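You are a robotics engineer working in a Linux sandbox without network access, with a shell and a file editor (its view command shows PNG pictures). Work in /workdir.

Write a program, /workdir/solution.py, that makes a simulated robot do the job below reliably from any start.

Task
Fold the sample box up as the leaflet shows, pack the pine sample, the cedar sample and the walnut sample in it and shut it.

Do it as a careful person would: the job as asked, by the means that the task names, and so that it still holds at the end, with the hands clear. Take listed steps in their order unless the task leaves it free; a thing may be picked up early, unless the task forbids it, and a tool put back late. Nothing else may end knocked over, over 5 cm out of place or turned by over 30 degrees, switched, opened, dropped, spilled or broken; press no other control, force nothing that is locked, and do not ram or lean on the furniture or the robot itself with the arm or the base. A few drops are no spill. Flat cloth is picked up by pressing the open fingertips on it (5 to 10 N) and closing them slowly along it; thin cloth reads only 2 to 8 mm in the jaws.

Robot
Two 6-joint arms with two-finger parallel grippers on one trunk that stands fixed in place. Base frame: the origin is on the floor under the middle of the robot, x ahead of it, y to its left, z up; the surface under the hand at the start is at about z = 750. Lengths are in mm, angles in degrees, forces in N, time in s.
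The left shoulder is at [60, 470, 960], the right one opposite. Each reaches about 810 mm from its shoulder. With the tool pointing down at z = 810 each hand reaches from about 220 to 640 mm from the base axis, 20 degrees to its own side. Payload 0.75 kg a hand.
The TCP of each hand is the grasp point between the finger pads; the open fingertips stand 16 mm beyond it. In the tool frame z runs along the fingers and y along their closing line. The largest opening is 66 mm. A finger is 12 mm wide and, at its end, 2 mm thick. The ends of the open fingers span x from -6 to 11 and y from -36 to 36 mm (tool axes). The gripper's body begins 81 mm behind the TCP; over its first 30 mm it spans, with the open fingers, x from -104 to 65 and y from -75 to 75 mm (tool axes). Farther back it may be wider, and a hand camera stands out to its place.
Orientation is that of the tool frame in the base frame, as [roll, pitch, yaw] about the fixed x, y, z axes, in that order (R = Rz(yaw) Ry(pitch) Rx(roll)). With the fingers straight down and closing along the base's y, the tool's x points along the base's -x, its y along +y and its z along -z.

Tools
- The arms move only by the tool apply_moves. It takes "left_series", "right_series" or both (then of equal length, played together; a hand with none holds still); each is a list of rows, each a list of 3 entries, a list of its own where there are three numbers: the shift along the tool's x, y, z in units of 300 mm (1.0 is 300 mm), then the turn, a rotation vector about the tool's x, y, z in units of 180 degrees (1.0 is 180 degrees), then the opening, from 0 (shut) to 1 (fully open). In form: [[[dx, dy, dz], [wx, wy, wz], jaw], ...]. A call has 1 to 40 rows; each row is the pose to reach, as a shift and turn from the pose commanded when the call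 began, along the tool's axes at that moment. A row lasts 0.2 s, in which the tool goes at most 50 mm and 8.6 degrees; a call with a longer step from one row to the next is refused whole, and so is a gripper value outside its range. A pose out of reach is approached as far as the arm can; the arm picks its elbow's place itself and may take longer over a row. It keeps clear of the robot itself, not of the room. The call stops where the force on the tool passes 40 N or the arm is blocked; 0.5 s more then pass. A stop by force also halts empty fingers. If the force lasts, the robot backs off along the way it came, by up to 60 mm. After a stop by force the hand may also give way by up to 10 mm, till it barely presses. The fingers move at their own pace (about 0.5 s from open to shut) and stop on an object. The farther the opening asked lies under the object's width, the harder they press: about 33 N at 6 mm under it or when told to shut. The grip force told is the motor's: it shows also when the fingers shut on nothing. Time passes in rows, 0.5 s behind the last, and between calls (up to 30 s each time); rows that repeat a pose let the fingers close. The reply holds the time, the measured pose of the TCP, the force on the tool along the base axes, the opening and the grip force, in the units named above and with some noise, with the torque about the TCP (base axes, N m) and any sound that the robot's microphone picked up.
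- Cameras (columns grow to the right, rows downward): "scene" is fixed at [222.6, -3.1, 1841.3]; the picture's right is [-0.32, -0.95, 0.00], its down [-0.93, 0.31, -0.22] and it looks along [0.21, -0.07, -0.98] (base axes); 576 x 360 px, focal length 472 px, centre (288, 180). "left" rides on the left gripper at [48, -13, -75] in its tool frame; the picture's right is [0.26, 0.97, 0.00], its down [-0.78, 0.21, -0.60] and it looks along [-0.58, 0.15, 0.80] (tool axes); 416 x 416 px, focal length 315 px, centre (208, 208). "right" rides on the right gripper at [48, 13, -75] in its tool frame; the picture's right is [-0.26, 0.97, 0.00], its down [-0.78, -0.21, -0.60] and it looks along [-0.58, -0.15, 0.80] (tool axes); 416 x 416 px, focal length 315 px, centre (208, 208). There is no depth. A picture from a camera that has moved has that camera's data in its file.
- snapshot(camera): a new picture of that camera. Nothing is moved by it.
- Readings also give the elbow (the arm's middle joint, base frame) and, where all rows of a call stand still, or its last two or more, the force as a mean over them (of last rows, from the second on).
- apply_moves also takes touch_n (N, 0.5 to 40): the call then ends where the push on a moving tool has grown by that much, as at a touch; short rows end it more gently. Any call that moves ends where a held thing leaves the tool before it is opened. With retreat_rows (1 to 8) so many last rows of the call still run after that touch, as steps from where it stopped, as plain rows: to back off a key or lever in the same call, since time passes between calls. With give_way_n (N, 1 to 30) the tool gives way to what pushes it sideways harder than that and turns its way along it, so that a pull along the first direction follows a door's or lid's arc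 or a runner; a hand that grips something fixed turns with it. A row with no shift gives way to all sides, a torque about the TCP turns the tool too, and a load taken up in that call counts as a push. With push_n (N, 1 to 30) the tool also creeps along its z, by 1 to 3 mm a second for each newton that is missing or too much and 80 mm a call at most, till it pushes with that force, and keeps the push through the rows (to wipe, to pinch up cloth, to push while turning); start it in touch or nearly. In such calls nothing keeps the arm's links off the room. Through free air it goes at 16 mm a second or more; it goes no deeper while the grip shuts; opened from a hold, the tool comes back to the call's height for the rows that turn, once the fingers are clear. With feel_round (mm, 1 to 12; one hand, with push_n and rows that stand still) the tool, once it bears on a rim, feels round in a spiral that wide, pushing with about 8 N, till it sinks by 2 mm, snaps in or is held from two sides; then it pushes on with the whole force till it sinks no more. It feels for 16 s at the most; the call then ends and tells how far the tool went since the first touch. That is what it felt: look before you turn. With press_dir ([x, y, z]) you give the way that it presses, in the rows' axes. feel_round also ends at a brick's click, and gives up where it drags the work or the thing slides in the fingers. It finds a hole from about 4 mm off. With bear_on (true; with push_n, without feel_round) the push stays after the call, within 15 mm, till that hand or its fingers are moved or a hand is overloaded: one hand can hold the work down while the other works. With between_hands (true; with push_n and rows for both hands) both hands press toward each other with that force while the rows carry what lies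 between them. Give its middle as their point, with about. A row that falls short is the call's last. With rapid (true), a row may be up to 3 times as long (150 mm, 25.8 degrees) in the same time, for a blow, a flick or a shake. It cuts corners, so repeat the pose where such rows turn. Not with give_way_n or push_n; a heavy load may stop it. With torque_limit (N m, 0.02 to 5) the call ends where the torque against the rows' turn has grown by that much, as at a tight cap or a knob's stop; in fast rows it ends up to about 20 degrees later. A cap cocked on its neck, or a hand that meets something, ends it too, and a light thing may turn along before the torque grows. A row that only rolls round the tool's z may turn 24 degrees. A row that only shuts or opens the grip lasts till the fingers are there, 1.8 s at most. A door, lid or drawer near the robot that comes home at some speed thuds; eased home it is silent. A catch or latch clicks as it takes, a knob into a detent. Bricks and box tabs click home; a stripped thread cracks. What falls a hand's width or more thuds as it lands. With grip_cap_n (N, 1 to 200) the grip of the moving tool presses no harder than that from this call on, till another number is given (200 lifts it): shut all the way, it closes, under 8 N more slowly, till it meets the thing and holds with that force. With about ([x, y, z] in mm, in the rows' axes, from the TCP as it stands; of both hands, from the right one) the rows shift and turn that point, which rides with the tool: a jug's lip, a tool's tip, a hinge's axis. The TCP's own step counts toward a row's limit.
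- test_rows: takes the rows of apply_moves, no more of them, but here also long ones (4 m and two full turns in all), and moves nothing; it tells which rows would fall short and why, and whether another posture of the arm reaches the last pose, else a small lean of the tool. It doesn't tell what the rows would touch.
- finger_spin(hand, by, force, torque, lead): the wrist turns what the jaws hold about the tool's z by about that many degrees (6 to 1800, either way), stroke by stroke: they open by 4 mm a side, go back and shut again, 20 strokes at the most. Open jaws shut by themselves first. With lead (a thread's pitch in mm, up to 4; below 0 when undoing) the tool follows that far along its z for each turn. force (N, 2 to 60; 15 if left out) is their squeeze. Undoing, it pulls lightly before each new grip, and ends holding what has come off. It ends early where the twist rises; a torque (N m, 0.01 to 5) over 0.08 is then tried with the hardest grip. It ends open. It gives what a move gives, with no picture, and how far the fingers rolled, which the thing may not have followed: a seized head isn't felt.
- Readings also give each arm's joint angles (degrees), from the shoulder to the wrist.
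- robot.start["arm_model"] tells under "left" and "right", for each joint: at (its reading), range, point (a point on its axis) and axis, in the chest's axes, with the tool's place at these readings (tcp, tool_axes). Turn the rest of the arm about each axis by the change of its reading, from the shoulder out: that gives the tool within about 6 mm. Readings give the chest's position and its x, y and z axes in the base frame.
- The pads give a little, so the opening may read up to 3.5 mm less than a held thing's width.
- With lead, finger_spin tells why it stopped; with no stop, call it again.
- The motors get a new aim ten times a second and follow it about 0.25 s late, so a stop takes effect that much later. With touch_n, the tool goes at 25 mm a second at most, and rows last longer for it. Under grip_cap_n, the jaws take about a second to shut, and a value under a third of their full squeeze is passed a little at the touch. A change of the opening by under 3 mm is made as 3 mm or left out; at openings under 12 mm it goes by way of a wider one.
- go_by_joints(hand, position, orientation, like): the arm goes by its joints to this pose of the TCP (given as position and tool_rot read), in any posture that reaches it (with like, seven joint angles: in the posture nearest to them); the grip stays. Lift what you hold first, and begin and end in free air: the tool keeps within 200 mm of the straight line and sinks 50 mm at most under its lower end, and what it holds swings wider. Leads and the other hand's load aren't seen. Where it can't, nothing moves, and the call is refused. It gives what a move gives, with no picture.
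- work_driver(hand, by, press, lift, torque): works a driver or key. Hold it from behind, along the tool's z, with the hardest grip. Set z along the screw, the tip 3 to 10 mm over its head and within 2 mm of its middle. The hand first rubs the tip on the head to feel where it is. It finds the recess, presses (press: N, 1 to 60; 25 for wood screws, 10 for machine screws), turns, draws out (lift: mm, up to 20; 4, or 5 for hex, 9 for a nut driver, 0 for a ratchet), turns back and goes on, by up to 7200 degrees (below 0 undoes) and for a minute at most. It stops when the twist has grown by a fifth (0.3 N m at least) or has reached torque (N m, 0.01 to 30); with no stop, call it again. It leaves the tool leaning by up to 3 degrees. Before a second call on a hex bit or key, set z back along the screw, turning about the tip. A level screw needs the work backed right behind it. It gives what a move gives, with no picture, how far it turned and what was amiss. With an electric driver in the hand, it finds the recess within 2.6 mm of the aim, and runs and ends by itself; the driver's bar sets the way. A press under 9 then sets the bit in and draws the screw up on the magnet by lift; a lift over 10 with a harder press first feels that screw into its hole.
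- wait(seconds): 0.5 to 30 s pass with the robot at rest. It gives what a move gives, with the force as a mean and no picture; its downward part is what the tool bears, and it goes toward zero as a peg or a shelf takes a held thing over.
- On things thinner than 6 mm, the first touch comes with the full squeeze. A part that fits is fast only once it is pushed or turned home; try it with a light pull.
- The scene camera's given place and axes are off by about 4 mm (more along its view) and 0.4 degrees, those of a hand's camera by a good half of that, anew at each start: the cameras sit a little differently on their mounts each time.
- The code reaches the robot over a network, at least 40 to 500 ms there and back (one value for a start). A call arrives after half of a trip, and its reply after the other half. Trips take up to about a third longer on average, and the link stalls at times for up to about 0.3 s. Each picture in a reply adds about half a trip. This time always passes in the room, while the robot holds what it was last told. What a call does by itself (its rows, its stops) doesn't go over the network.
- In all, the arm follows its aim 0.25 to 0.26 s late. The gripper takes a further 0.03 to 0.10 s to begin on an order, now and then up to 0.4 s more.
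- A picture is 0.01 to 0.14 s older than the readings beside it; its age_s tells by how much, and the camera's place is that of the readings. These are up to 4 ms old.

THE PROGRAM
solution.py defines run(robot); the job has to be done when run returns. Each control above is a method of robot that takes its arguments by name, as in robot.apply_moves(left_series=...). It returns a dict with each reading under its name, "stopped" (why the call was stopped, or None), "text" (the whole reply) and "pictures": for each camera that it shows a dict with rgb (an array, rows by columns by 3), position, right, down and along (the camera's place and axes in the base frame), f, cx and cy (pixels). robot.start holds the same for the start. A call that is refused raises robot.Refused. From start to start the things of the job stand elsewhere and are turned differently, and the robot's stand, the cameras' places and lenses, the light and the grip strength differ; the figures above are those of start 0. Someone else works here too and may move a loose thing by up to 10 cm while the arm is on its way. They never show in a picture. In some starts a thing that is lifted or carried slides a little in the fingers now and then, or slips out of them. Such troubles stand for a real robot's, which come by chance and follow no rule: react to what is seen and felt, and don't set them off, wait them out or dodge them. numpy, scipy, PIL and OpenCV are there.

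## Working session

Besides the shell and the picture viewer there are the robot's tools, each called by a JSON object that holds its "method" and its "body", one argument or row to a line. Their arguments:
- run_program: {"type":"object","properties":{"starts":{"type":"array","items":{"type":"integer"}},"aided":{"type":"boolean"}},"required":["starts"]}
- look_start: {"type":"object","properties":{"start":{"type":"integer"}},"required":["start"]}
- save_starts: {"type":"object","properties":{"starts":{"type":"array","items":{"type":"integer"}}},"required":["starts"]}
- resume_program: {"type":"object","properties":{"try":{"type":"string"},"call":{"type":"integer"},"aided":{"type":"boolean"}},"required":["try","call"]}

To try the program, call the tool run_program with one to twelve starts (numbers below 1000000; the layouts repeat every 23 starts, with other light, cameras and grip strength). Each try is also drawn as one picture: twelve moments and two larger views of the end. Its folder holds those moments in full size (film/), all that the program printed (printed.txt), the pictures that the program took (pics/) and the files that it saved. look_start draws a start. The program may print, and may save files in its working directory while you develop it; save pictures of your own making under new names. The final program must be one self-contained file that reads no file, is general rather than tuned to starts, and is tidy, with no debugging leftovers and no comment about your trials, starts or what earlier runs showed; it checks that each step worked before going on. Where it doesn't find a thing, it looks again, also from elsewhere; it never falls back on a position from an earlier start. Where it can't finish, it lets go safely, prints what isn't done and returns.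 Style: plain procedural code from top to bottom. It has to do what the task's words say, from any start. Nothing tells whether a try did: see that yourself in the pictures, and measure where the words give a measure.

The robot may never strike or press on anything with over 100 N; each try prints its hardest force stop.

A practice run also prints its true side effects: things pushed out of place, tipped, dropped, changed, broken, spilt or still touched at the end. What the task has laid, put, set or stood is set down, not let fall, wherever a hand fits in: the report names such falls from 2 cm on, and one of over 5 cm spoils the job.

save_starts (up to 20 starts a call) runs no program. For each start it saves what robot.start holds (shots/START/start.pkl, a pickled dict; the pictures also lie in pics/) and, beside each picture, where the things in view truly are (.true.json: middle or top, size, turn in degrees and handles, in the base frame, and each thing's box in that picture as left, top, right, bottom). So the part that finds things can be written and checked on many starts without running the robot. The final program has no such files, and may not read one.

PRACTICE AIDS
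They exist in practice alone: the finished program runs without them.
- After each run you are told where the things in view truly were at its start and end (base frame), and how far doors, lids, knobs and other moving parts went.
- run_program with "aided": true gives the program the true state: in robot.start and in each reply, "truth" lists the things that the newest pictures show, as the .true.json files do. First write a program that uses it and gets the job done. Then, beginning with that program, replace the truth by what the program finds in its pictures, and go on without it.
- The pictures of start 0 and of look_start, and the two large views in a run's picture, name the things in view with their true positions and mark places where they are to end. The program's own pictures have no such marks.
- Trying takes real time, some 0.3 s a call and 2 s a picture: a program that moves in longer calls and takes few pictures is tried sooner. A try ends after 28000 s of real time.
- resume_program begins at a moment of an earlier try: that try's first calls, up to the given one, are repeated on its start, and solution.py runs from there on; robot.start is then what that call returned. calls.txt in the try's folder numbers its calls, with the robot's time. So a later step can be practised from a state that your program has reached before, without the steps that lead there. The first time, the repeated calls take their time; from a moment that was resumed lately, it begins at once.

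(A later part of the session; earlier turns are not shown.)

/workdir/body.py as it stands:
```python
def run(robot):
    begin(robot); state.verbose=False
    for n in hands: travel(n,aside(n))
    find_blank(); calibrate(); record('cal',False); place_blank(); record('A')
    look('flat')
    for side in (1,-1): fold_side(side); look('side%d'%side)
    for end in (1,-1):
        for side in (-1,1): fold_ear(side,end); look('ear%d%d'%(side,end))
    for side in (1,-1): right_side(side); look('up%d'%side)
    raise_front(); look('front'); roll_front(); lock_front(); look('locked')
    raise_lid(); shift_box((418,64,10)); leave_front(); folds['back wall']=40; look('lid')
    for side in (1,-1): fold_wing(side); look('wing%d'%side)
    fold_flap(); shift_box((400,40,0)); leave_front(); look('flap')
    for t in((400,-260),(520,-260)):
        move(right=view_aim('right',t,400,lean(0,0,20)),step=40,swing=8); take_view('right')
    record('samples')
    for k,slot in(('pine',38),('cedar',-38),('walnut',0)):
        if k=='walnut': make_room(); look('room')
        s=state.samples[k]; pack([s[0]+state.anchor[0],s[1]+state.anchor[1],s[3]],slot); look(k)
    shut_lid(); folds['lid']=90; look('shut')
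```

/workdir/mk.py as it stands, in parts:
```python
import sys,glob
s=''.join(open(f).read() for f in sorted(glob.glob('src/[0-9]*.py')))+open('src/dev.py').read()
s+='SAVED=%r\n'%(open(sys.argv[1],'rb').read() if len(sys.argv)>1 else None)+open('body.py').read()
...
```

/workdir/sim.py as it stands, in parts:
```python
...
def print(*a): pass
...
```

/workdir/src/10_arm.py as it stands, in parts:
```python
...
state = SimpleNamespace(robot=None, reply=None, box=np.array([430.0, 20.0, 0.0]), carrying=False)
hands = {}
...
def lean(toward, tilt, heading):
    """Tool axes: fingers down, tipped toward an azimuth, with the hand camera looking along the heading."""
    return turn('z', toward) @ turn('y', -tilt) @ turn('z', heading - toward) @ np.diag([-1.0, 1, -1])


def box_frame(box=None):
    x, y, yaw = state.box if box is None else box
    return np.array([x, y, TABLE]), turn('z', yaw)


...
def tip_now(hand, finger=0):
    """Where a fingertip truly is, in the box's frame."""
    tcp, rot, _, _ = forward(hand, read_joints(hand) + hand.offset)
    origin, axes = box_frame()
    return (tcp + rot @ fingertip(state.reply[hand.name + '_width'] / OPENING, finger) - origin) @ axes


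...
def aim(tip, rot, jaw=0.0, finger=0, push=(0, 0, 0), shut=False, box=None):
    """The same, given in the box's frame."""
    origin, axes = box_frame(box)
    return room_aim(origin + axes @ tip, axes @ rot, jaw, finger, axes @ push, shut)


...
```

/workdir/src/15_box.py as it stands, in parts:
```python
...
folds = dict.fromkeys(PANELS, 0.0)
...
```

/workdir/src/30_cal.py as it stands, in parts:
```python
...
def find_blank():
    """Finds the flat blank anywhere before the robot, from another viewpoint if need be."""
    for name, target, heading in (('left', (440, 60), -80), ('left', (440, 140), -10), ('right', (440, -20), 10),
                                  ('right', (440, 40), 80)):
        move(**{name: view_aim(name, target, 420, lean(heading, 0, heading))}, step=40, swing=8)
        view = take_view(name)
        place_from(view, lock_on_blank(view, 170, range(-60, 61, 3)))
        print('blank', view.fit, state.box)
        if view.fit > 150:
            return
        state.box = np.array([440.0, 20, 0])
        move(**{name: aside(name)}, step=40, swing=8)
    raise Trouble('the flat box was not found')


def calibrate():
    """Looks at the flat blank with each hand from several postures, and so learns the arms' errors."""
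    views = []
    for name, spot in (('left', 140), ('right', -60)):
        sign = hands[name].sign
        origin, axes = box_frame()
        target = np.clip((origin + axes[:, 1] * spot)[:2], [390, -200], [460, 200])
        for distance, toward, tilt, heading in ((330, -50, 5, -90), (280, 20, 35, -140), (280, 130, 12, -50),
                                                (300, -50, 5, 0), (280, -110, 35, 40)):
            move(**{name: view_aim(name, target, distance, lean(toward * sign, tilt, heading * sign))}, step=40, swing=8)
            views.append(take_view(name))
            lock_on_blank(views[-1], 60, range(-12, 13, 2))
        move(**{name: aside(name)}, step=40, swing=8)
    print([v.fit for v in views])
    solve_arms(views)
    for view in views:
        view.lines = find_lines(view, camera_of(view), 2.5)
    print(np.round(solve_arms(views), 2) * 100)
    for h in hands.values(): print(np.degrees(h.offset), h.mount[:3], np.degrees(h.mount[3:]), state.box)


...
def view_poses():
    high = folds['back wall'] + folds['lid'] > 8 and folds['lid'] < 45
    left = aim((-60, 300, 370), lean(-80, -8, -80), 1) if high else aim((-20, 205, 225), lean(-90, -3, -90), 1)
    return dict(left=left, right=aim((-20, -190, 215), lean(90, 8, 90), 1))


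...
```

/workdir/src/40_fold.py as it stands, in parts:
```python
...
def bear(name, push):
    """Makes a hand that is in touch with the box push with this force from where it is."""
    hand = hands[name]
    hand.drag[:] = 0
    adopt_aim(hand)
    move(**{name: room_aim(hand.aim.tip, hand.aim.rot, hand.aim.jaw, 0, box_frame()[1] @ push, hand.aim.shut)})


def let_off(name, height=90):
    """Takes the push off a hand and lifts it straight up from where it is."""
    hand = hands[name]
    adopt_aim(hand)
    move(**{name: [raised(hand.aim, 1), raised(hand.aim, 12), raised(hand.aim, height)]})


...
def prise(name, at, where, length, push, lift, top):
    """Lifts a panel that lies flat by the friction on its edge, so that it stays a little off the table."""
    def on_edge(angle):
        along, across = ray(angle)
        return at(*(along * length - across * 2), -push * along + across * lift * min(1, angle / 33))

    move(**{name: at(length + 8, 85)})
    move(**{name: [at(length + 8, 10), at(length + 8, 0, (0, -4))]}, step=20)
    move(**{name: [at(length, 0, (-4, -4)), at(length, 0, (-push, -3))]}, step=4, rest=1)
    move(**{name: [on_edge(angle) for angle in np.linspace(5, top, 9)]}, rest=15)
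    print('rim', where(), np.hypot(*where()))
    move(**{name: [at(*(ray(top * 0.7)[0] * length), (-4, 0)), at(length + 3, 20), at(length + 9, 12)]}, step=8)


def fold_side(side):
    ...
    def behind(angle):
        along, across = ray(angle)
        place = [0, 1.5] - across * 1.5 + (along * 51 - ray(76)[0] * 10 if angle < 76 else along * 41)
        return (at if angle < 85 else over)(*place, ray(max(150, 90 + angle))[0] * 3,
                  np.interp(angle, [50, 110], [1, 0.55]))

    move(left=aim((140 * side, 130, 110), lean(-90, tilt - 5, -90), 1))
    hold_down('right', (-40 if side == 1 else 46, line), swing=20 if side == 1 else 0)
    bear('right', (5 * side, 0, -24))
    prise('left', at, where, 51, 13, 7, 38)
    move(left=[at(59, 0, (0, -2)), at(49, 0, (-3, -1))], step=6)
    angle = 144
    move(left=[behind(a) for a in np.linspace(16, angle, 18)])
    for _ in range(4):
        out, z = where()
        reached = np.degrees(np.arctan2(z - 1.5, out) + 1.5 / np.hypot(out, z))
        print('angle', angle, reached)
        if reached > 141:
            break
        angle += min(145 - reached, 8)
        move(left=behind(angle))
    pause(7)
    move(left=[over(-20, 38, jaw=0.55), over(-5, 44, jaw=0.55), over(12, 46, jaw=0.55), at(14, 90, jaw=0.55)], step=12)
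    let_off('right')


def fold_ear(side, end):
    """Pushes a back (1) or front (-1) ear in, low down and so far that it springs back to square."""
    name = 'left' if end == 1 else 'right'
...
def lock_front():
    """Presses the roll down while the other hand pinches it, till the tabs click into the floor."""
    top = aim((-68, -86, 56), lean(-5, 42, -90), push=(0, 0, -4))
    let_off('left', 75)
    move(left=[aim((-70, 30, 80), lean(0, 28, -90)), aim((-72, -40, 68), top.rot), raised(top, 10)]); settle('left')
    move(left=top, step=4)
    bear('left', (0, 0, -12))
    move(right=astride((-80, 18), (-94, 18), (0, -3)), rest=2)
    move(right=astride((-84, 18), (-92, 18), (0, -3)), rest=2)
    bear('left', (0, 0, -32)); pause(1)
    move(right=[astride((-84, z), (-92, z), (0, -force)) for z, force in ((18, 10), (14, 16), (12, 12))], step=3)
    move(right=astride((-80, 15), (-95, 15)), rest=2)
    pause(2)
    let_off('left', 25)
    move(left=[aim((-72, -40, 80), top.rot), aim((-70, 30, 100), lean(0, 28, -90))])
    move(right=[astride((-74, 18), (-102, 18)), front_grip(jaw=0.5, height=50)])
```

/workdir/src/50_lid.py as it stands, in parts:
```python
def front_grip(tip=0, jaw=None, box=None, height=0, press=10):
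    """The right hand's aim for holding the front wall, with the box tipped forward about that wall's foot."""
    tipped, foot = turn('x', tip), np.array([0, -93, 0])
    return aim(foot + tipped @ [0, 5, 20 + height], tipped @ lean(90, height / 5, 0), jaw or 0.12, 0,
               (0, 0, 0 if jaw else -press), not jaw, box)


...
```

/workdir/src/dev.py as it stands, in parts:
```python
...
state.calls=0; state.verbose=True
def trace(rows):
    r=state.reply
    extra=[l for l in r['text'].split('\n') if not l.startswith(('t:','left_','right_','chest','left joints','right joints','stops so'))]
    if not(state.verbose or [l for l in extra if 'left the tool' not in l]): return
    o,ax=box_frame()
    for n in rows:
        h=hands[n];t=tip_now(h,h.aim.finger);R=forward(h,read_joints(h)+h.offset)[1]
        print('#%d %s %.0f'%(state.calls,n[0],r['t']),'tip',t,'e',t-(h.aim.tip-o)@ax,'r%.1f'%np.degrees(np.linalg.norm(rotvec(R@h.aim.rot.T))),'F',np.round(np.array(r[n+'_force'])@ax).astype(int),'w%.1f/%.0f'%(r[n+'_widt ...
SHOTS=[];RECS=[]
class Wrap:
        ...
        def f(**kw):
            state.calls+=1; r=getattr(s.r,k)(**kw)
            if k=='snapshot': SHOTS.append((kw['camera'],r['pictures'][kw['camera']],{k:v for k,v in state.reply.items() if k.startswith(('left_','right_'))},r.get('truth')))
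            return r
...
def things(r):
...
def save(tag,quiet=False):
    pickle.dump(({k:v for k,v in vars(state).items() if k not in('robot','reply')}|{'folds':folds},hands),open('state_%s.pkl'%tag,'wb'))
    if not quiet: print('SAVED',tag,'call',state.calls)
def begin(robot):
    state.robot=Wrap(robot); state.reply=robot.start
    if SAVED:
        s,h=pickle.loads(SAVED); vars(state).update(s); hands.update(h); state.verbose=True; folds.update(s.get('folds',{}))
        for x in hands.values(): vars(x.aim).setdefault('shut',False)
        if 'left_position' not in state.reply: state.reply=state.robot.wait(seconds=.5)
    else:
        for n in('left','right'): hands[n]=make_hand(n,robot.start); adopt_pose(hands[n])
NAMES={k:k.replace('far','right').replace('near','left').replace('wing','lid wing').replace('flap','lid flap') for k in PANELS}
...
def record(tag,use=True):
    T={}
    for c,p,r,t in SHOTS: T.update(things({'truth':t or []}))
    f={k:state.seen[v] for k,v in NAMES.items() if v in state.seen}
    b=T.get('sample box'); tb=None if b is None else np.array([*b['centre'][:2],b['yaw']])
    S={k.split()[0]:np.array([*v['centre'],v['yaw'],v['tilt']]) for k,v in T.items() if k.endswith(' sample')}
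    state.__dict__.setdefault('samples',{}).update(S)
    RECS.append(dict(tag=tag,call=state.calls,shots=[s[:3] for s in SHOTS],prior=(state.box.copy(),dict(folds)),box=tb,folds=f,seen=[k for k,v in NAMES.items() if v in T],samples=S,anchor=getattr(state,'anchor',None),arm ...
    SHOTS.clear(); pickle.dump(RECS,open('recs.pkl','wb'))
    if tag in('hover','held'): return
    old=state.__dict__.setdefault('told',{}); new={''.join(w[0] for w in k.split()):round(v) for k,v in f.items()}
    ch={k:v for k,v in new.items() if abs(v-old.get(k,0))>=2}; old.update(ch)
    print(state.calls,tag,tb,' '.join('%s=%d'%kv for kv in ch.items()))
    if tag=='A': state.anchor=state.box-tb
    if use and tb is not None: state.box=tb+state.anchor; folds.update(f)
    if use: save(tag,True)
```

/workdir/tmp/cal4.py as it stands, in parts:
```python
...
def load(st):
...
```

{"method": "run_program", "body": {
  "starts": [1,7,14,22],
  "aided": true
}}

```text
start 1: the program crashed; ended at 171 s after 89 calls; force stops 1, the hardest at 40 N; side effects: sample box is still touched; picture: runs/061_start1/film.png
truly, at the start (base frame, mm): sample box middle [441.0, 37.0, 751.0], turned -10.0 degrees; pine sample middle [374.0, -253.0, 763.0], turned -72.0 degrees; sample box inside top [442.0, 39.0, 753.0], turned -10.0 degrees; cedar sample middle [467.0, -335.0, 763.0], turned -108.0 degrees; walnut sample middle [547.0, -300.0, 763.0], turned -84.0 degrees; sample box left side middle [331.0, 56.0, 751.0], turned to 0.0 degrees (shut 90.0, open 0.0); sample box left front ear middle [311.0, -60.0, 751.0], turned to -0.0 degrees (shut 90.0, open 0.0); sample box left back ear middle [351.0, 171.0, 751.0], turned to 0.0 degrees (shut 90.0, open 0.0); sample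 box front wall middle [421.0, -79.0, 751.0], turned to -0.0 degrees (shut 90.0, open 0.0); sample box back wall middle [462.0, 153.0, 751.0], turned to -0.0 degrees (shut 90.0, open 0.0); sample box wall top middle [416.0, -107.0, 751.0], turned to -0.0 degrees (shut 90.0, open 0.0); sample box inner wall middle [411.0, -135.0, 751.0], turned to 0.0 degrees (shut 90.0, open 0.0); sample box right side middle [552.0, 18.0, 751.0], turned to 0.0 degrees (shut 90.0, open 0.0); sample box right front ear middle [532.0, -98.0, 751.0], turned to -0.0 degrees (shut 90.0, open 0.0); sample box right back ear middle [572.0, 133.0, 751.0], turned to 0.0 degrees (shut 90.0, open 0.0); sample box left lid wing middle [381.0, 284.0, 751.0], turned to 0.0 degrees (shut 90.0, open 0.0)
truly, at the end (base frame, mm): sample box middle [417.0, 90.0, 751.0], turned 1.0 degrees; pine sample middle [374.0, -253.0, 763.0], turned -72.0 degrees; sample box inside top [417.0, 91.0, 753.0], turned 1.0 degrees; cedar sample middle [467.0, -335.0, 763.0], turned -108.0 degrees; walnut sample middle [547.0, -300.0, 763.0], turned -84.0 degrees; sample box left back ear middle [321.0, 204.0, 777.0], turned to -12.1 degrees (shut 90.0, open 0.0); sample box front wall middle [419.0, -28.0, 752.0], turned to 0.0 degrees (shut 90.0, open 0.0); sample box wall top middle [420.0, -56.0, 752.0], turned to -0.0 degrees (shut 90.0, open 0.0); sample box back wall middle [415.0, 207.0, 752.0], turned to 0.0 degrees (shut 90.0, open 0.0); sample box inner wall middle [420.0, -85.0, 752.0], turned to -0.0 degrees (shut 90.0, open 0.0); sample box right front ear middle [510.0, -26.0, 777.0], turned to -3.9 degrees (shut 90.0, open 0.0); sample box left front ear middle [325.0, -29.0, 777.0], turned to -12.5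 degrees (shut 90.0, open 0.0); sample box left lid wing middle [311.0, 321.0, 752.0], turned to 0.1 degrees (shut 90.0, open 0.0); sample box left side middle [329.0, 88.0, 777.0], turned to 86.5 degrees (shut 90.0, open 0.0); sample box right side middle [506.0, 91.0, 777.0], turned to 83.8 degrees (shut 90.0, open 0.0); sample box lid middle [413.0, 319.0, 751.0], turned to -0.0 degrees (shut 90.0, open 0.0)
truly, parts that move: sample box left side turns from 90 (shut) to 0 (open) degrees: 0 at the start, 0 to 147 on the way, 86.5 at the end; sample box left front ear turns from 90 (shut) to 0 (open) degrees: -0 at the start, -28.4 to 0.1 on the way, -12.5 at the end; sample box left back ear turns from 90 (shut) to 0 (open) degrees: 0 at the start, -28.3 to 0.2 on the way, -12.1 at the end; sample box front wall turns from 90 (shut) to 0 (open) degrees: -0 at the start, -0 to 0.1 on the way, 0 at the end; sample box back wall turns from 90 (shut) to 0 (open) degrees: -0 at the start, -0 to 0.1 on the way, 0 at the end; sample box wall top turns from 90 (shut) to 0 (open) degrees: -0 at the start, -0 to -0 on the way, -0 at the end; sample box inner wall turns from 90 (shut) to 0 (open) degrees: 0 at the start, 0 to 0 on the way, -0 at the end; sample box right side turns from 90 (shut) to 0 (open) degrees: 0 at the start, 0 to 142.4 on the way, 83.8 at the end
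blank 648 [418.4  31.5 -16.1]
[np.int64(418), np.int64(398), np.int64(517), np.int64(483), np.int64(434), np.int64(729), np.int64(466), np.int64(502), np.int64(403), np.int64(429)]
[24. 32. 35. 30. 31. 39. 47. 35. 28. 30.]
[-0.4  0.2 -0.2  0.1  0.3  5.3] [ 0.5 -0.6 -5.1] [-0.5 -0.3  0. ] [441.8  38.9 -10.3]
[-1.3 -0.3 -0.3  4.3  1.1 -0.3] [ 0.6  1.8 -0.7] [-0.3  0.   0. ] [441.8  38.9 -10.3]
26 cal [441.  37. -10.] 
blank 621 [429.6  99.3  -0.1]
blank 610 [421.1  90.6  -0.3]
42 A [419.  90.   0.] 
45 flat [419.  90.   0.] 
rim [40.3 29.7] 50.04362998302665
angle 144 136.06394430982195
angle 152 138.78559490379638
angle 158.21440509620362 141.12181524257042
65 side1 [417.  90.   1.] ffe=-4 fbe=-4
rim [39.  32.6] 50.80188259726914
angle 144 136.312144480919
angle 152 142.08091658228457
84 side-1 [416.  87.   1.] nfe=-12 nbe=-12
#89 l 170 tip [-99.7 127.2   0.8] e [-0.7  1.5 23.5] r0.5 F [-2  0  3] w52.2/0 stopped in row 4 (left hand): the force on the tool passed its limit at 40 N (the readings are from after the stop); the commanded pose is now the measured one
Traceback (most recent call last):
  File "solution.py", line 1063, in run
    for side in (-1,1): fold_ear(side,end); look('ear%d%d'%(side,end))
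                        ~~~~~~~~^^^^^^^^^^
  File "solution.py", line 699, in fold_ear
    move(**{name: behind(folds[ear], 14)}, step=20)
    ~~~~^^^^^^^^^^^^^^^^^^^^^^^^^^^^^^^^^^^^^^^^^^^
  File "solution.py", line 206, in move
    send(rows, **options)
    ~~~~^^^^^^^^^^^^^^^^^
  File "solution.py", line 234, in send
    raise Trouble('a move was stopped: %s' % stop)
<run_path>.Trouble: a move was stopped: stopped in row 4 (left hand): the force on the tool passed its limit at 40 N (the readings are from after the stop); the commanded pose is now the measured one

start 7: the program crashed; ended at 185 s after 97 calls; force stops 1, the hardest at 48 N; side effects: sample box is still touched; picture: runs/061_start7/film.png
truly, at the start (base frame, mm): sample box middle [474.0, 46.0, 751.0], turned 8.0 degrees; pine sample middle [334.0, -297.0, 763.0], turned -104.0 degrees; sample box inside top [474.0, 48.0, 753.0], turned 8.0 degrees; cedar sample middle [439.0, -285.0, 763.0], turned -111.0 degrees; walnut sample middle [590.0, -323.0, 763.0], turned -52.0 degrees; sample box left side middle [363.0, 30.0, 751.0], turned to 0.0 degrees (shut 90.0, open 0.0); sample box left back ear middle [346.0, 145.0, 751.0], turned to 0.0 degrees (shut 90.0, open 0.0); sample box back wall middle [457.0, 162.0, 751.0], turned to -0.0 degrees (shut 90.0, open 0.0); sample box left front ear middle [381.0, -86.0, 751.0], turned to -0.0 degrees (shut 90.0, open 0.0); sample box left lid wing middle [339.0, 261.0, 751.0], turned to 0.0 degrees (shut 90.0, open 0.0); sample box inner wall middle [500.0, -126.0, 751.0], turned to 0.0 degrees (shut 90.0, open 0.0); sample box front wall middle [491.0, -70.0, 751.0], turned to -0.0 degrees (shut 90.0, open 0.0);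 sample box wall top middle [496.0, -98.0, 751.0], turned to -0.0 degrees (shut 90.0, open 0.0); sample box lid middle [440.0, 273.0, 751.0], turned to 0.0 degrees (shut 90.0, open 0.0); sample box right side middle [585.0, 63.0, 751.0], turned to 0.0 degrees (shut 90.0, open 0.0); sample box right back ear middle [568.0, 178.0, 751.0], turned to 0.0 degrees (shut 90.0, open 0.0)
truly, at the end (base frame, mm): sample box middle [423.0, 91.0, 751.0], turned 2.0 degrees; pine sample middle [334.0, -297.0, 763.0], turned -104.0 degrees; sample box inside top [423.0, 93.0, 753.0], turned 2.0 degrees; cedar sample middle [439.0, -285.0, 763.0], turned -111.0 degrees; walnut sample middle [590.0, -323.0, 763.0], turned -52.0 degrees; sample box left back ear middle [326.0, 204.0, 777.0], turned to -7.4 degrees (shut 90.0, open 0.0); sample box front wall middle [428.0, -26.0, 752.0], turned to 0.1 degrees (shut 90.0, open 0.0); sample box wall top middle [429.0, -55.0, 752.0], turned to -0.0 degrees (shut 90.0, open 0.0); sample box back wall middle [418.0, 209.0, 751.0], turned to 0.0 degrees (shut 90.0, open 0.0); sample box left front ear middle [334.0, -29.0, 777.0], turned to -10.0 degrees (shut 90.0, open 0.0); sample box inner wall middle [430.0, -83.0, 752.0], turned to -0.0 degrees (shut 90.0, open 0.0); sample box right front ear middle [518.0, -22.0, 777.0], turned to -0.8 degrees (shut 90.0, open 0.0); sample box left lid wing middle [311.0, 320.0, 752.0], turned to 0.1 degrees (shut 90.0, open 0.0); sample box left side middle [334.0, 88.0, 777.0], turned to 85.5 degrees (shut 90.0, open 0.0); sample box right side middle [513.0, 95.0, 777.0], turned to 82.5 degrees (shut 90.0, open 0.0); sample box lid middle [413.0, 321.0, 751.0], turned to 0.0 degrees (shut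 90.0, open 0.0)
truly, parts that move: sample box left side turns from 90 (shut) to 0 (open) degrees: 0 at the start, 0 to 145.3 on the way, 85.5 at the end; sample box left back ear turns from 90 (shut) to 0 (open) degrees: 0 at the start, -25.1 to 0.1 on the way, -7.4 at the end; sample box back wall turns from 90 (shut) to 0 (open) degrees: -0 at the start, -0 to 0.1 on the way, 0 at the end; sample box left front ear turns from 90 (shut) to 0 (open) degrees: -0 at the start, -25.1 to 0.1 on the way, -10 at the end; sample box left lid wing turns from 90 (shut) to 0 (open) degrees: 0 at the start, 0 to 0.1 on the way, 0.1 at the end; sample box inner wall turns from 90 (shut) to 0 (open) degrees: 0 at the start, 0 to 0 on the way, -0 at the end; sample box front wall turns from 90 (shut) to 0 (open) degrees: -0 at the start, -0 to 0.1 on the way, 0.1 at the end; sample box wall top turns from 90 (shut) to 0 (open) degrees: -0 at the start, -0 to -0 on the way, -0 at the end
blank 631 [475.1  44.7   7.8]
[np.int64(788), np.int64(423), np.int64(463), np.int64(487), np.int64(405), np.int64(836), np.int64(392), np.int64(220), np.int64(383), np.int64(200)]
[20. 30. 30. 35. 47. 21. 41. 36. 28. 33.]
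[-0.1  0.2  0.2  0.9  0.5 -0.3] [-0.9  1.1 -1.9] [-0.4 -0.1 -0. ] [468.4  43.    7.8]
[ 0.2  0.5 -0.5 -1.9  3.3 -1.2] [-3.2 -0.9  2.7] [-0.2 -0.1  0. ] [468.4  43.    7.8]
26 cal [474.  46.   8.] 
blank 660 [435.8  81.2   2.9]
blank 630 [425.3  89.1   1.5]
blank 624 [421.5  89.    1. ]
50 A [426.  92.   2.] 
53 flat [426.  92.   2.] 
rim [38.  30.7] 48.84644526471428
angle 144 137.73058307605473
angle 151.26941692394527 139.31039805164215
angle 156.95901887230312 141.10579997859782
73 side1 [423.  92.   2.] 
rim [36.6 34.4] 50.24547438870683
angle 144 136.75308312436752
angle 152 141.256920363903
92 side-1 [423.  90.   2.] nfe=-10 nbe=-10
#97 l 184 tip [-100.1  127.3   -0. ] e [-1.1  0.6 21. ] r0.6 F [-2  1  6] w52.2/1 stopped in row 4 (left hand): the force on the tool passed its limit at 48 N (the readings are from after the stop); the commanded pose is now the measured one
Traceback (most recent call last):
  File "solution.py", line 1063, in run
    for side in (-1,1): fold_ear(side,end); look('ear%d%d'%(side,end))
                        ~~~~~~~~^^^^^^^^^^
  File "solution.py", line 699, in fold_ear
    move(**{name: behind(folds[ear], 14)}, step=20)
    ~~~~^^^^^^^^^^^^^^^^^^^^^^^^^^^^^^^^^^^^^^^^^^^
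  File "solution.py", line 206, in move
    send(rows, **options)
    ~~~~^^^^^^^^^^^^^^^^^
  File "solution.py", line 234, in send
    raise Trouble('a move was stopped: %s' % stop)
<run_path>.Trouble: a move was stopped: stopped in row 4 (left hand): the force on the tool passed its limit at 48 N (the readings are from after the stop); the commanded pose is now the measured one

start 14: the program crashed; ended at 143 s after 89 calls; force stops 1, the hardest at 40 N; side effects: none; picture: runs/061_start14/film.png
truly, at the start (base frame, mm): sample box middle [453.0, 42.0, 751.0], turned 19.0 degrees; pine sample middle [371.0, -297.0, 763.0], turned -70.0 degrees; sample box inside top [452.0, 44.0, 753.0], turned 19.0 degrees; cedar sample middle [467.0, -294.0, 763.0], turned -62.0 degrees; walnut sample middle [588.0, -279.0, 763.0], turned -114.0 degrees; sample box left side middle [346.0, 6.0, 751.0], turned to 0.0 degrees (shut 90.0, open 0.0); sample box left back ear middle [309.0, 117.0, 751.0], turned to 0.0 degrees (shut 90.0, open 0.0); sample box left front ear middle [384.0, -105.0, 751.0], turned to -0.0 degrees (shut 90.0, open 0.0); sample box back wall middle [415.0, 153.0, 751.0], turned to -0.0 degrees (shut 90.0, open 0.0); sample box left lid wing middle [281.0, 230.0, 751.0], turned to 0.0 degrees (shut 90.0, open 0.0); sample box front wall middle [490.0, -69.0, 751.0], turned to -0.0 degrees (shut 90.0, open 0.0); sample box wall top middle [499.0, -96.0, 751.0], turned to -0.0 degrees (shut 90.0, open 0.0); sample box inner wall middle [509.0, -123.0, 751.0], turned to 0.0 degrees (shut 90.0, open 0.0); sample box lid middle [379.0, 259.0, 751.0], turned to 0.0 degrees (shut 90.0, open 0.0); sample box right side middle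 [559.0, 78.0, 751.0], turned to 0.0 degrees (shut 90.0, open 0.0); sample box right back ear middle [521.0, 189.0, 751.0], turned to 0.0 degrees (shut 90.0, open 0.0)
truly, at the end (base frame, mm): sample box middle [427.0, 92.0, 751.0], turned 2.0 degrees; pine sample middle [371.0, -297.0, 763.0], turned -70.0 degrees; sample box inside top [427.0, 94.0, 753.0], turned 2.0 degrees; cedar sample middle [467.0, -294.0, 763.0], turned -62.0 degrees; walnut sample middle [588.0, -279.0, 763.0], turned -114.0 degrees; sample box left side middle [315.0, 89.0, 752.0], turned to 0.1 degrees (shut 90.0, open 0.0); sample box right side middle [516.0, 94.0, 777.0], turned to 83.4 degrees (shut 90.0, open 0.0); sample box front wall middle [430.0, -25.0, 752.0], turned to 0.3 degrees (shut 90.0, open 0.0); sample box left front ear middle [318.0, -29.0, 752.0], turned to 0.5 degrees (shut 90.0, open 0.0); sample box right front ear middle [521.0, -23.0, 777.0], turned to -2.3 degrees (shut 90.0, open 0.0); sample box wall top middle [431.0, -54.0, 752.0], turned to -0.0 degrees (shut 90.0, open 0.0); sample box left back ear middle [312.0, 205.0, 752.0], turned to 0.4 degrees (shut 90.0, open 0.0); sample box inner wall middle [432.0, -83.0, 752.0], turned to -0.0 degrees (shut 90.0, open 0.0); sample box back wall middle [423.0, 209.0, 752.0], turned to 0.0 degrees (shut 90.0, open 0.0); sample box right back ear middle [514.0, 211.0, 777.0], turned to -2.3 degrees (shut 90.0, open 0.0); sample box left lid wing middle [318.0, 322.0, 752.0], turned to 0.1 degrees (shut 90.0, open 0.0)
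truly, parts that move: sample box left side turns from 90 (shut) to 0 (open) degrees: 0 at the start, 0 to 0.1 on the way, 0.1 at the end; sample box left back ear turns from 90 (shut) to 0 (open) degrees: 0 at the start, 0 to 0.4 on the way, 0.4 at the end; sample box left front ear turns from 90 (shut) to 0 (open) degrees: -0 at the start, -0 to 0.5 on the way, 0.5 at the end; sample box back wall turns from 90 (shut) to 0 (open) degrees: -0 at the start, -0 to 0.1 on the way, 0 at the end; sample box left lid wing turns from 90 (shut) to 0 (open) degrees: 0 at the start, 0 to 0.1 on the way, 0.1 at the end; sample box front wall turns from 90 (shut) to 0 (open) degrees: -0 at the start, -0 to 0.3 on the way, 0.3 at the end; sample box wall top turns from 90 (shut) to 0 (open) degrees: -0 at the start, -0 to -0 on the way, -0 at the end; sample box inner wall turns from 90 (shut) to 0 (open) degrees: 0 at the start, 0 to 0 on the way, -0 at the end
blank 674 [444.1  36.8  18.3]
[np.int64(724), np.int64(515), np.int64(528), np.int64(471), np.int64(417), np.int64(719), np.int64(396), np.int64(463), np.int64(381), np.int64(367)]
[24. 26. 28. 23. 30. 27. 43. 35. 43. 29.]
[ 0.6  0.4 -0.5 -1.3  0.3  1.5] [ 0.4 -0.6 -4.9] [ 0.  -0.1  0. ] [452.4  41.2  18.8]
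[ 0.7  0.1  0.4 -2.2 -0.6 -1.6] [-1.1 -0.8  2.6] [ 0.1 -0.   0. ] [452.4  41.2  18.8]
26 cal [453.  42.  19.] 
blank 640 [428.1  82.6   7.7]
blank 617 [425.8  87.8   1.4]
blank 621 [424.5  88.4   1.1]
blank 618 [422.9  89.    0.9]
58 A [424.  90.   1.] 
61 flat [424.  90.   1.] 
rim [39.9 29.8] 49.763515867704186
angle 144 136.39242445522504
angle 152 139.29322815412237
angle 157.70677184587763 141.2865171871665
81 side1 [422.  92.   2.] ffe=-2 fbe=-2
#89 l 142 tip [-133.5  -22.4    0.7] e [ 4.   2.6 -0.3] r1.1 F [ 1 -1  0] w65.8/0 stopped in row 5 (right hand): the force on the tool passed its limit at 40 N (the readings are from after the stop); the commanded pose is now the measured one
Traceback (most recent call last):
  File "solution.py", line 1061, in run
    for side in (1,-1): fold_side(side); look('side%d'%side)
                        ~~~~~~~~~^^^^^^
  File "solution.py", line 665, in fold_side
    prise('left', at, where, 51, 13, 7, 38)
    ~~~~~^^^^^^^^^^^^^^^^^^^^^^^^^^^^^^^^^^
  File "solution.py", line 643, in prise
    move(**{name: [at(length, 0, (-4, -4)), at(length, 0, (-push, -3))]}, step=4, rest=1)
    ~~~~^^^^^^^^^^^^^^^^^^^^^^^^^^^^^^^^^^^^^^^^^^^^^^^^^^^^^^^^^^^^^^^^^^^^^^^^^^^^^^^^^
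  File "solution.py", line 206, in move
    send(rows, **options)
    ~~~~^^^^^^^^^^^^^^^^^
  File "solution.py", line 234, in send
    raise Trouble('a move was stopped: %s' % stop)
<run_path>.Trouble: a move was stopped: stopped in row 5 (right hand): the force on the tool passed its limit at 40 N (the readings are from after the stop); the commanded pose is now the measured one

start 22: the program crashed; ended at 181 s after 97 calls; force stops 1, the hardest at 54 N; side effects: sample box is still touched; picture: runs/061_start22/film.png
truly, at the start (base frame, mm): sample box middle [415.0, 30.0, 751.0], turned -28.0 degrees; pine sample middle [391.0, -268.0, 763.0], turned -98.0 degrees; sample box inside top [416.0, 32.0, 753.0], turned -28.0 degrees; cedar sample middle [481.0, -254.0, 763.0], turned -55.0 degrees; walnut sample middle [583.0, -164.0, 763.0], turned -83.0 degrees; sample box left side middle [316.0, 83.0, 751.0], turned to 0.0 degrees (shut 90.0, open 0.0); sample box left front ear middle [262.0, -21.0, 751.0], turned to -0.0 degrees (shut 90.0, open 0.0); sample box front wall middle [361.0, -74.0, 751.0], turned to -0.0 degrees (shut 90.0, open 0.0); sample box left back ear middle [371.0, 186.0, 751.0], turned to 0.0 degrees (shut 90.0, open 0.0); sample box back wall middle [470.0, 134.0, 751.0], turned to -0.0 degrees (shut 90.0, open 0.0); sample box wall top middle [347.0, -99.0, 751.0], turned to -0.0 degrees (shut 90.0, open 0.0); sample box inner wall middle [334.0, -124.0, 751.0], turned to 0.0 degrees (shut 90.0, open 0.0); sample box right side middle [515.0, -22.0, 751.0], turned to 0.0 degrees (shut 90.0, open 0.0); sample box right front ear middle [460.0, -126.0, 751.0], turned to -0.0 degrees (shut 90.0,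 open 0.0); sample box right back ear middle [569.0, 81.0, 751.0], turned to 0.0 degrees (shut 90.0, open 0.0); sample box left lid wing middle [434.0, 284.0, 751.0], turned to 0.0 degrees (shut 90.0, open 0.0)
truly, at the end (base frame, mm): sample box middle [416.0, 89.0, 751.0], turned 0.0 degrees; pine sample middle [391.0, -268.0, 763.0], turned -98.0 degrees; sample box inside top [416.0, 91.0, 753.0], turned 0.0 degrees; cedar sample middle [481.0, -254.0, 763.0], turned -55.0 degrees; walnut sample middle [583.0, -164.0, 763.0], turned -83.0 degrees; sample box left back ear middle [322.0, 205.0, 777.0], turned to -12.5 degrees (shut 90.0, open 0.0); sample box front wall middle [415.0, -28.0, 752.0], turned to 0.0 degrees (shut 90.0, open 0.0); sample box wall top middle [415.0, -57.0, 752.0], turned to 0.0 degrees (shut 90.0, open 0.0); sample box back wall middle [417.0, 206.0, 751.0], turned to 0.0 degrees (shut 90.0, open 0.0); sample box right front ear middle [505.0, -29.0, 777.0], turned to -1.0 degrees (shut 90.0, open 0.0); sample box inner wall middle [415.0, -86.0, 752.0], turned to 0.0 degrees (shut 90.0, open 0.0); sample box left front ear middle [321.0, -27.0, 777.0], turned to -12.5 degrees (shut 90.0, open 0.0); sample box left lid wing middle [315.0, 322.0, 752.0], turned to 0.1 degrees (shut 90.0, open 0.0); sample box left side middle [328.0, 89.0, 777.0], turned to 86.3 degrees (shut 90.0, open 0.0); sample box right side middle [506.0, 88.0, 777.0], turned to 83.1 degrees (shut 90.0, open 0.0); sample box lid middle [417.0, 318.0, 752.0], turned to -0.0 degrees (shut 90.0, open 0.0)
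truly, parts that move: sample box left side turns from 90 (shut) to 0 (open) degrees: 0 at the start, 0 to 146.8 on the way, 86.3 at the end; sample box left front ear turns from 90 (shut) to 0 (open) degrees: -0 at the start, -27.9 to 0.1 on the way, -12.5 at the end; sample box front wall turns from 90 (shut) to 0 (open) degrees: -0 at the start, -0 to 0.1 on the way, 0 at the end; sample box left back ear turns from 90 (shut) to 0 (open) degrees: 0 at the start, -27.9 to 0.4 on the way, -12.5 at the end; sample box back wall turns from 90 (shut) to 0 (open) degrees: -0 at the start, -0 to 0.2 on the way, 0 at the end; sample box wall top turns from 90 (shut) to 0 (open) degrees: -0 at the start, -0 to -0 on the way, 0 at the end; sample box inner wall turns from 90 (shut) to 0 (open) degrees: 0 at the start, 0 to 0 on the way, 0 at the end; sample box right side turns from 90 (shut) to 0 (open) degrees: 0 at the start, 0 to 141.3 on the way, 83.1 at the end
blank 642 [420.1  29.2 -25.4]
[np.int64(688), np.int64(396), np.int64(502), np.int64(473), np.int64(444), np.int64(693), np.int64(454), np.int64(486), np.int64(432), np.int64(365)]
[33. 35. 40. 40. 31. 39. 46. 56. 28. 38.]
[ 0.6  0.2 -0.1 -1.3 -0.2 -1.3] [-3.4  0.1  3.6] [0.2 0.  0. ] [415.9  30.3 -27.8]
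[ 1.2  0.1 -0.2 -2.6 -0.1 -0.5] [-1.1  2.6  0.9] [-0.2 -0.1 -0. ] [415.9  30.3 -27.8]
26 cal [415.  30. -28.] 
blank 601 [426.9  75.4 -14.2]
blank 599 [426.9  99.6  -3.6]
blank 629 [420.3  91.9  -1.1]
50 A [420.  92.  -1.] 
53 flat [420.  92.  -1.] 
rim [38.6 30.4] 49.15485760623958
angle 144 137.44911436388708
angle 151.55088563611292 139.2779098021857
angle 157.27297583392723 141.6952231052727
73 side1 [418.  92.   0.] 
rim [28.3 42.2] 50.84900821285335
angle 144 135.9305129157741
angle 152 142.2666231817382
92 side-1 [415.  87.   0.] nfe=-12 nbe=-12
#97 l 181 tip [-101.1  126.8   -0.3] e [-2.1  1.1 22.4] r0.5 F [-2  0  4] w52.9/1 stopped in row 4 (left hand): the force on the tool passed its limit at 54 N (the readings are from after the stop); the commanded pose is now the measured one
Traceback (most recent call last):
  File "solution.py", line 1063, in run
    for side in (-1,1): fold_ear(side,end); look('ear%d%d'%(side,end))
                        ~~~~~~~~^^^^^^^^^^
  File "solution.py", line 699, in fold_ear
    move(**{name: behind(folds[ear], 14)}, step=20)
    ~~~~^^^^^^^^^^^^^^^^^^^^^^^^^^^^^^^^^^^^^^^^^^^
  File "solution.py", line 206, in move
    send(rows, **options)
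    ~~~~^^^^^^^^^^^^^^^^^
  File "solution.py", line 234, in send
    raise Trouble('a move was stopped: %s' % stop)
<run_path>.Trouble: a move was stopped: stopped in row 4 (left hand): the force on the tool passed its limit at 54 N (the readings are from after the stop); the commanded pose is now the measured one
```

```bash
cd /workdir; python3 - <<'E'
import pickle,numpy as np
from PIL import Image
ims=[]
for s in (1,7,22):
    R=pickle.load(open('runs/061_start%d/recs.pkl'%s,'rb'))
    r=R[-1]; print([x['tag'] for x in R],[x[0] for x in r['shots']])
    ims.append(np.vstack([x[1]['rgb'] for x in r['shots']]))
Image.fromarray(np.hstack(ims).astype('uint8')).resize((1560,1040)).save('tmp/m.png')
E
```

```text
['cal', 'A', 'flat', 'side1', 'side-1'] ['left', 'right']
['cal', 'A', 'flat', 'side1', 'side-1'] ['left', 'right']
['cal', 'A', 'flat', 'side1', 'side-1'] ['left', 'right']
```

View /workdir/tmp/m.png

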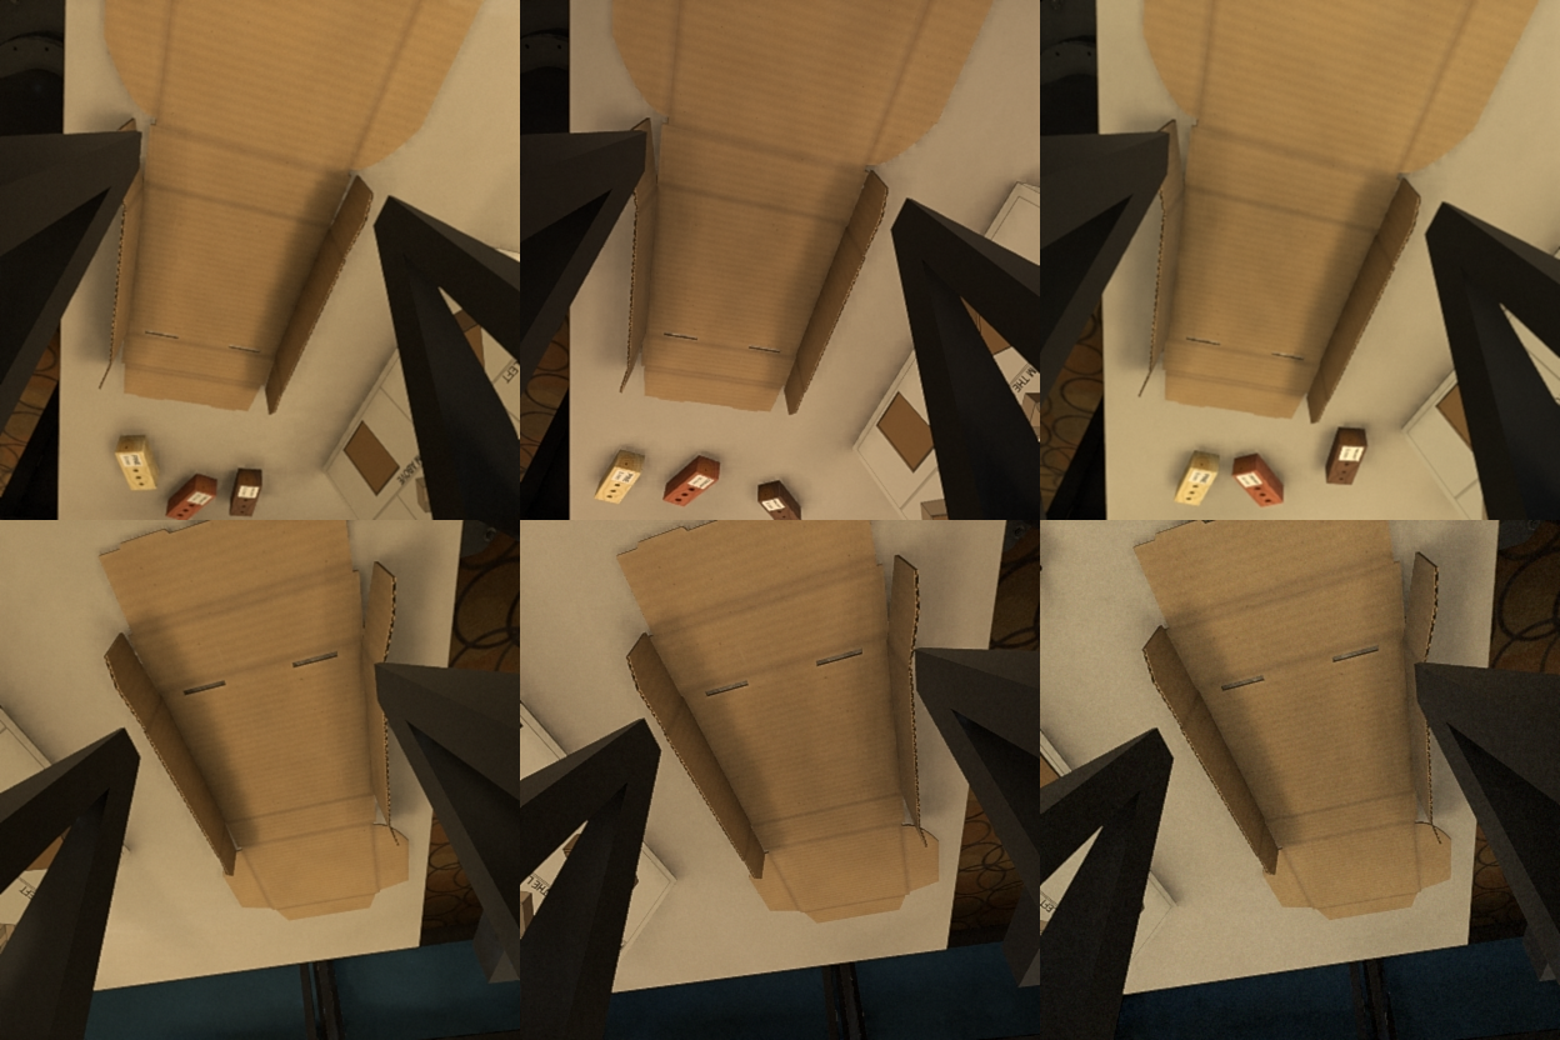

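```bash
cd /workdir; python3 - <<'E'
import re
s=open('src/dev.py').read()
i=s.index('def trace'); j=s.index('SHOTS=')
s=s[:i]+'''import sys,traceback
def log(*a):
    with open('log.txt','a') as f: print(*a,file=f)
def trace(rows):
    r=state.reply
    extra=[l[:150] for l in r['text'].split('\\n') if not l.startswith(('t:','left_','right_','chest','left joints','right joints','stops so'))]
    o,ax=box_frame(); fr=sys._getframe(1)
    while fr.f_code.co_name in('send','move','travel'): fr=fr.f_back
    out='#%d %.0fs %s'%(state.calls,r['t'],fr.f_code.co_name)
    for n,h in hands.items():
        F=np.array(r[n+'_force'])@ax
        if n not in rows and np.linalg.norm(h.aim.push)<1: continue
        t=tip_now(h,h.aim.finger)
        out+=' | %s%s %s e%s F%s %.0f w%.1f/%.0f'%(n[0],'' if n in rows else '*',t.round().astype(int),t-(h.aim.tip-o)@ax,F.round().astype(int),np.linalg.norm(F),r[n+'_width'],r[n+'_finger_force'])
    out=re.sub(' +',' ',out).replace('[ ','[')
    log(out,*extra)
    if state.verbose or [l for l in extra if 'left the tool' not in l]: print(out,*extra)
def guarded(f):
    try: f()
    except Exception as e: print('FAILED',state.calls,[x.name for x in traceback.extract_tb(e.__traceback__)][1:],repr(e)[:120])
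'''+s[j:]
s=s.replace('''    T={}
    for c,p,r,t in SHOTS: T.update''','''    T={}
    if tag not in('hover','held'): T.update(things(state.robot.r.snapshot(camera='scene'))); state.calls+=1
    for c,p,r,t in SHOTS: T.update''')
s=s.replace("state.box=tb+state.anchor; folds.update(f)","state.box=tb+state.anchor; folds.update({k:v for k,v in f.items() if NAMES[k] in T})")
s=s.replace("    print(state.calls,tag,tb,","    log('==',tag); print(state.calls,tag,tb,")
open('src/dev.py','w').write(s)
s=open('src/40_fold.py').read()
s=s.replace("print('rim'","log('rim'").replace("print('angle'","log('angle'")
s=s.replace('''    let_off('right')


def fold_ear''','''    let_off('right')
    folds['far side' if side == 1 else 'near side'] = 85


def fold_ear''').replace("bear('right', (5 * side, 0, -24))","bear('right', (5 * side, 0, -21))")
s=s.replace('''front_grip(jaw=0.5, height=50)])
''','''front_grip(jaw=0.5, height=50)])
    folds.update(dict.fromkeys(('front wall', 'wall top', 'inner wall'), 90))
''')
open('src/40_fold.py','w').write(s)
s=open('src/30_cal.py').read()
s=s.replace("print('blank'","log('blank'").replace("print([v.fit","log([int(v.fit)").replace("print(np.round(solve","log(np.round(solve").replace("hands.values(): print(","hands.values(): log(")
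s=s.replace("aim((-20, 205, 225)","aim((-5, 195, 255)").replace("aim((-20, -190, 215), lean(90, 8, 90)","aim((-5, -185, 245), lean(90, 8, 90)")
open('src/30_cal.py','w').write(s)
s=open('body.py').read()
s=s.replace("def run(robot):\n    begin(robot); state.verbose=False\n","def run(robot):\n    begin(robot); state.verbose=False; guarded(job)\ndef job():\n")
open('body.py','w').write(s)
s=open('sim.py').read()
s=s.replace("log={}","LOG={}\ndef log(*a): pass")
s=re.sub(r"\blog(\[|\.|\b(?= else)|(?=:)|(?=\b\) ))",r"LOG\1",s)
open('sim.py','w').write(s)
E
grep -n "log" sim.py; python3 tmp/t6.py | sed -n '1,2p'; python3 mk.py
```

```text
17:def log(*a): pass
look: l[reach 481 j5 73..86 j4 2 j6 60 plat 138 xmax 269 zbody 296 card 294] r[reach 554 j5 72..87 j4 5 j6 45 plat 138 xmax 276 zbody 293 card 320] hands 176 arms 253 rows 9
side: l[reach 582 j5 53..82 j4 42 j6 82 plat 201 xmax 575 zbody 41 card 39] r[reach 549 j5 30..81 j4 29 j6 67 plat 111 xmax 384 zbody 33 card 32] hands 30 arms 92 rows 113
```

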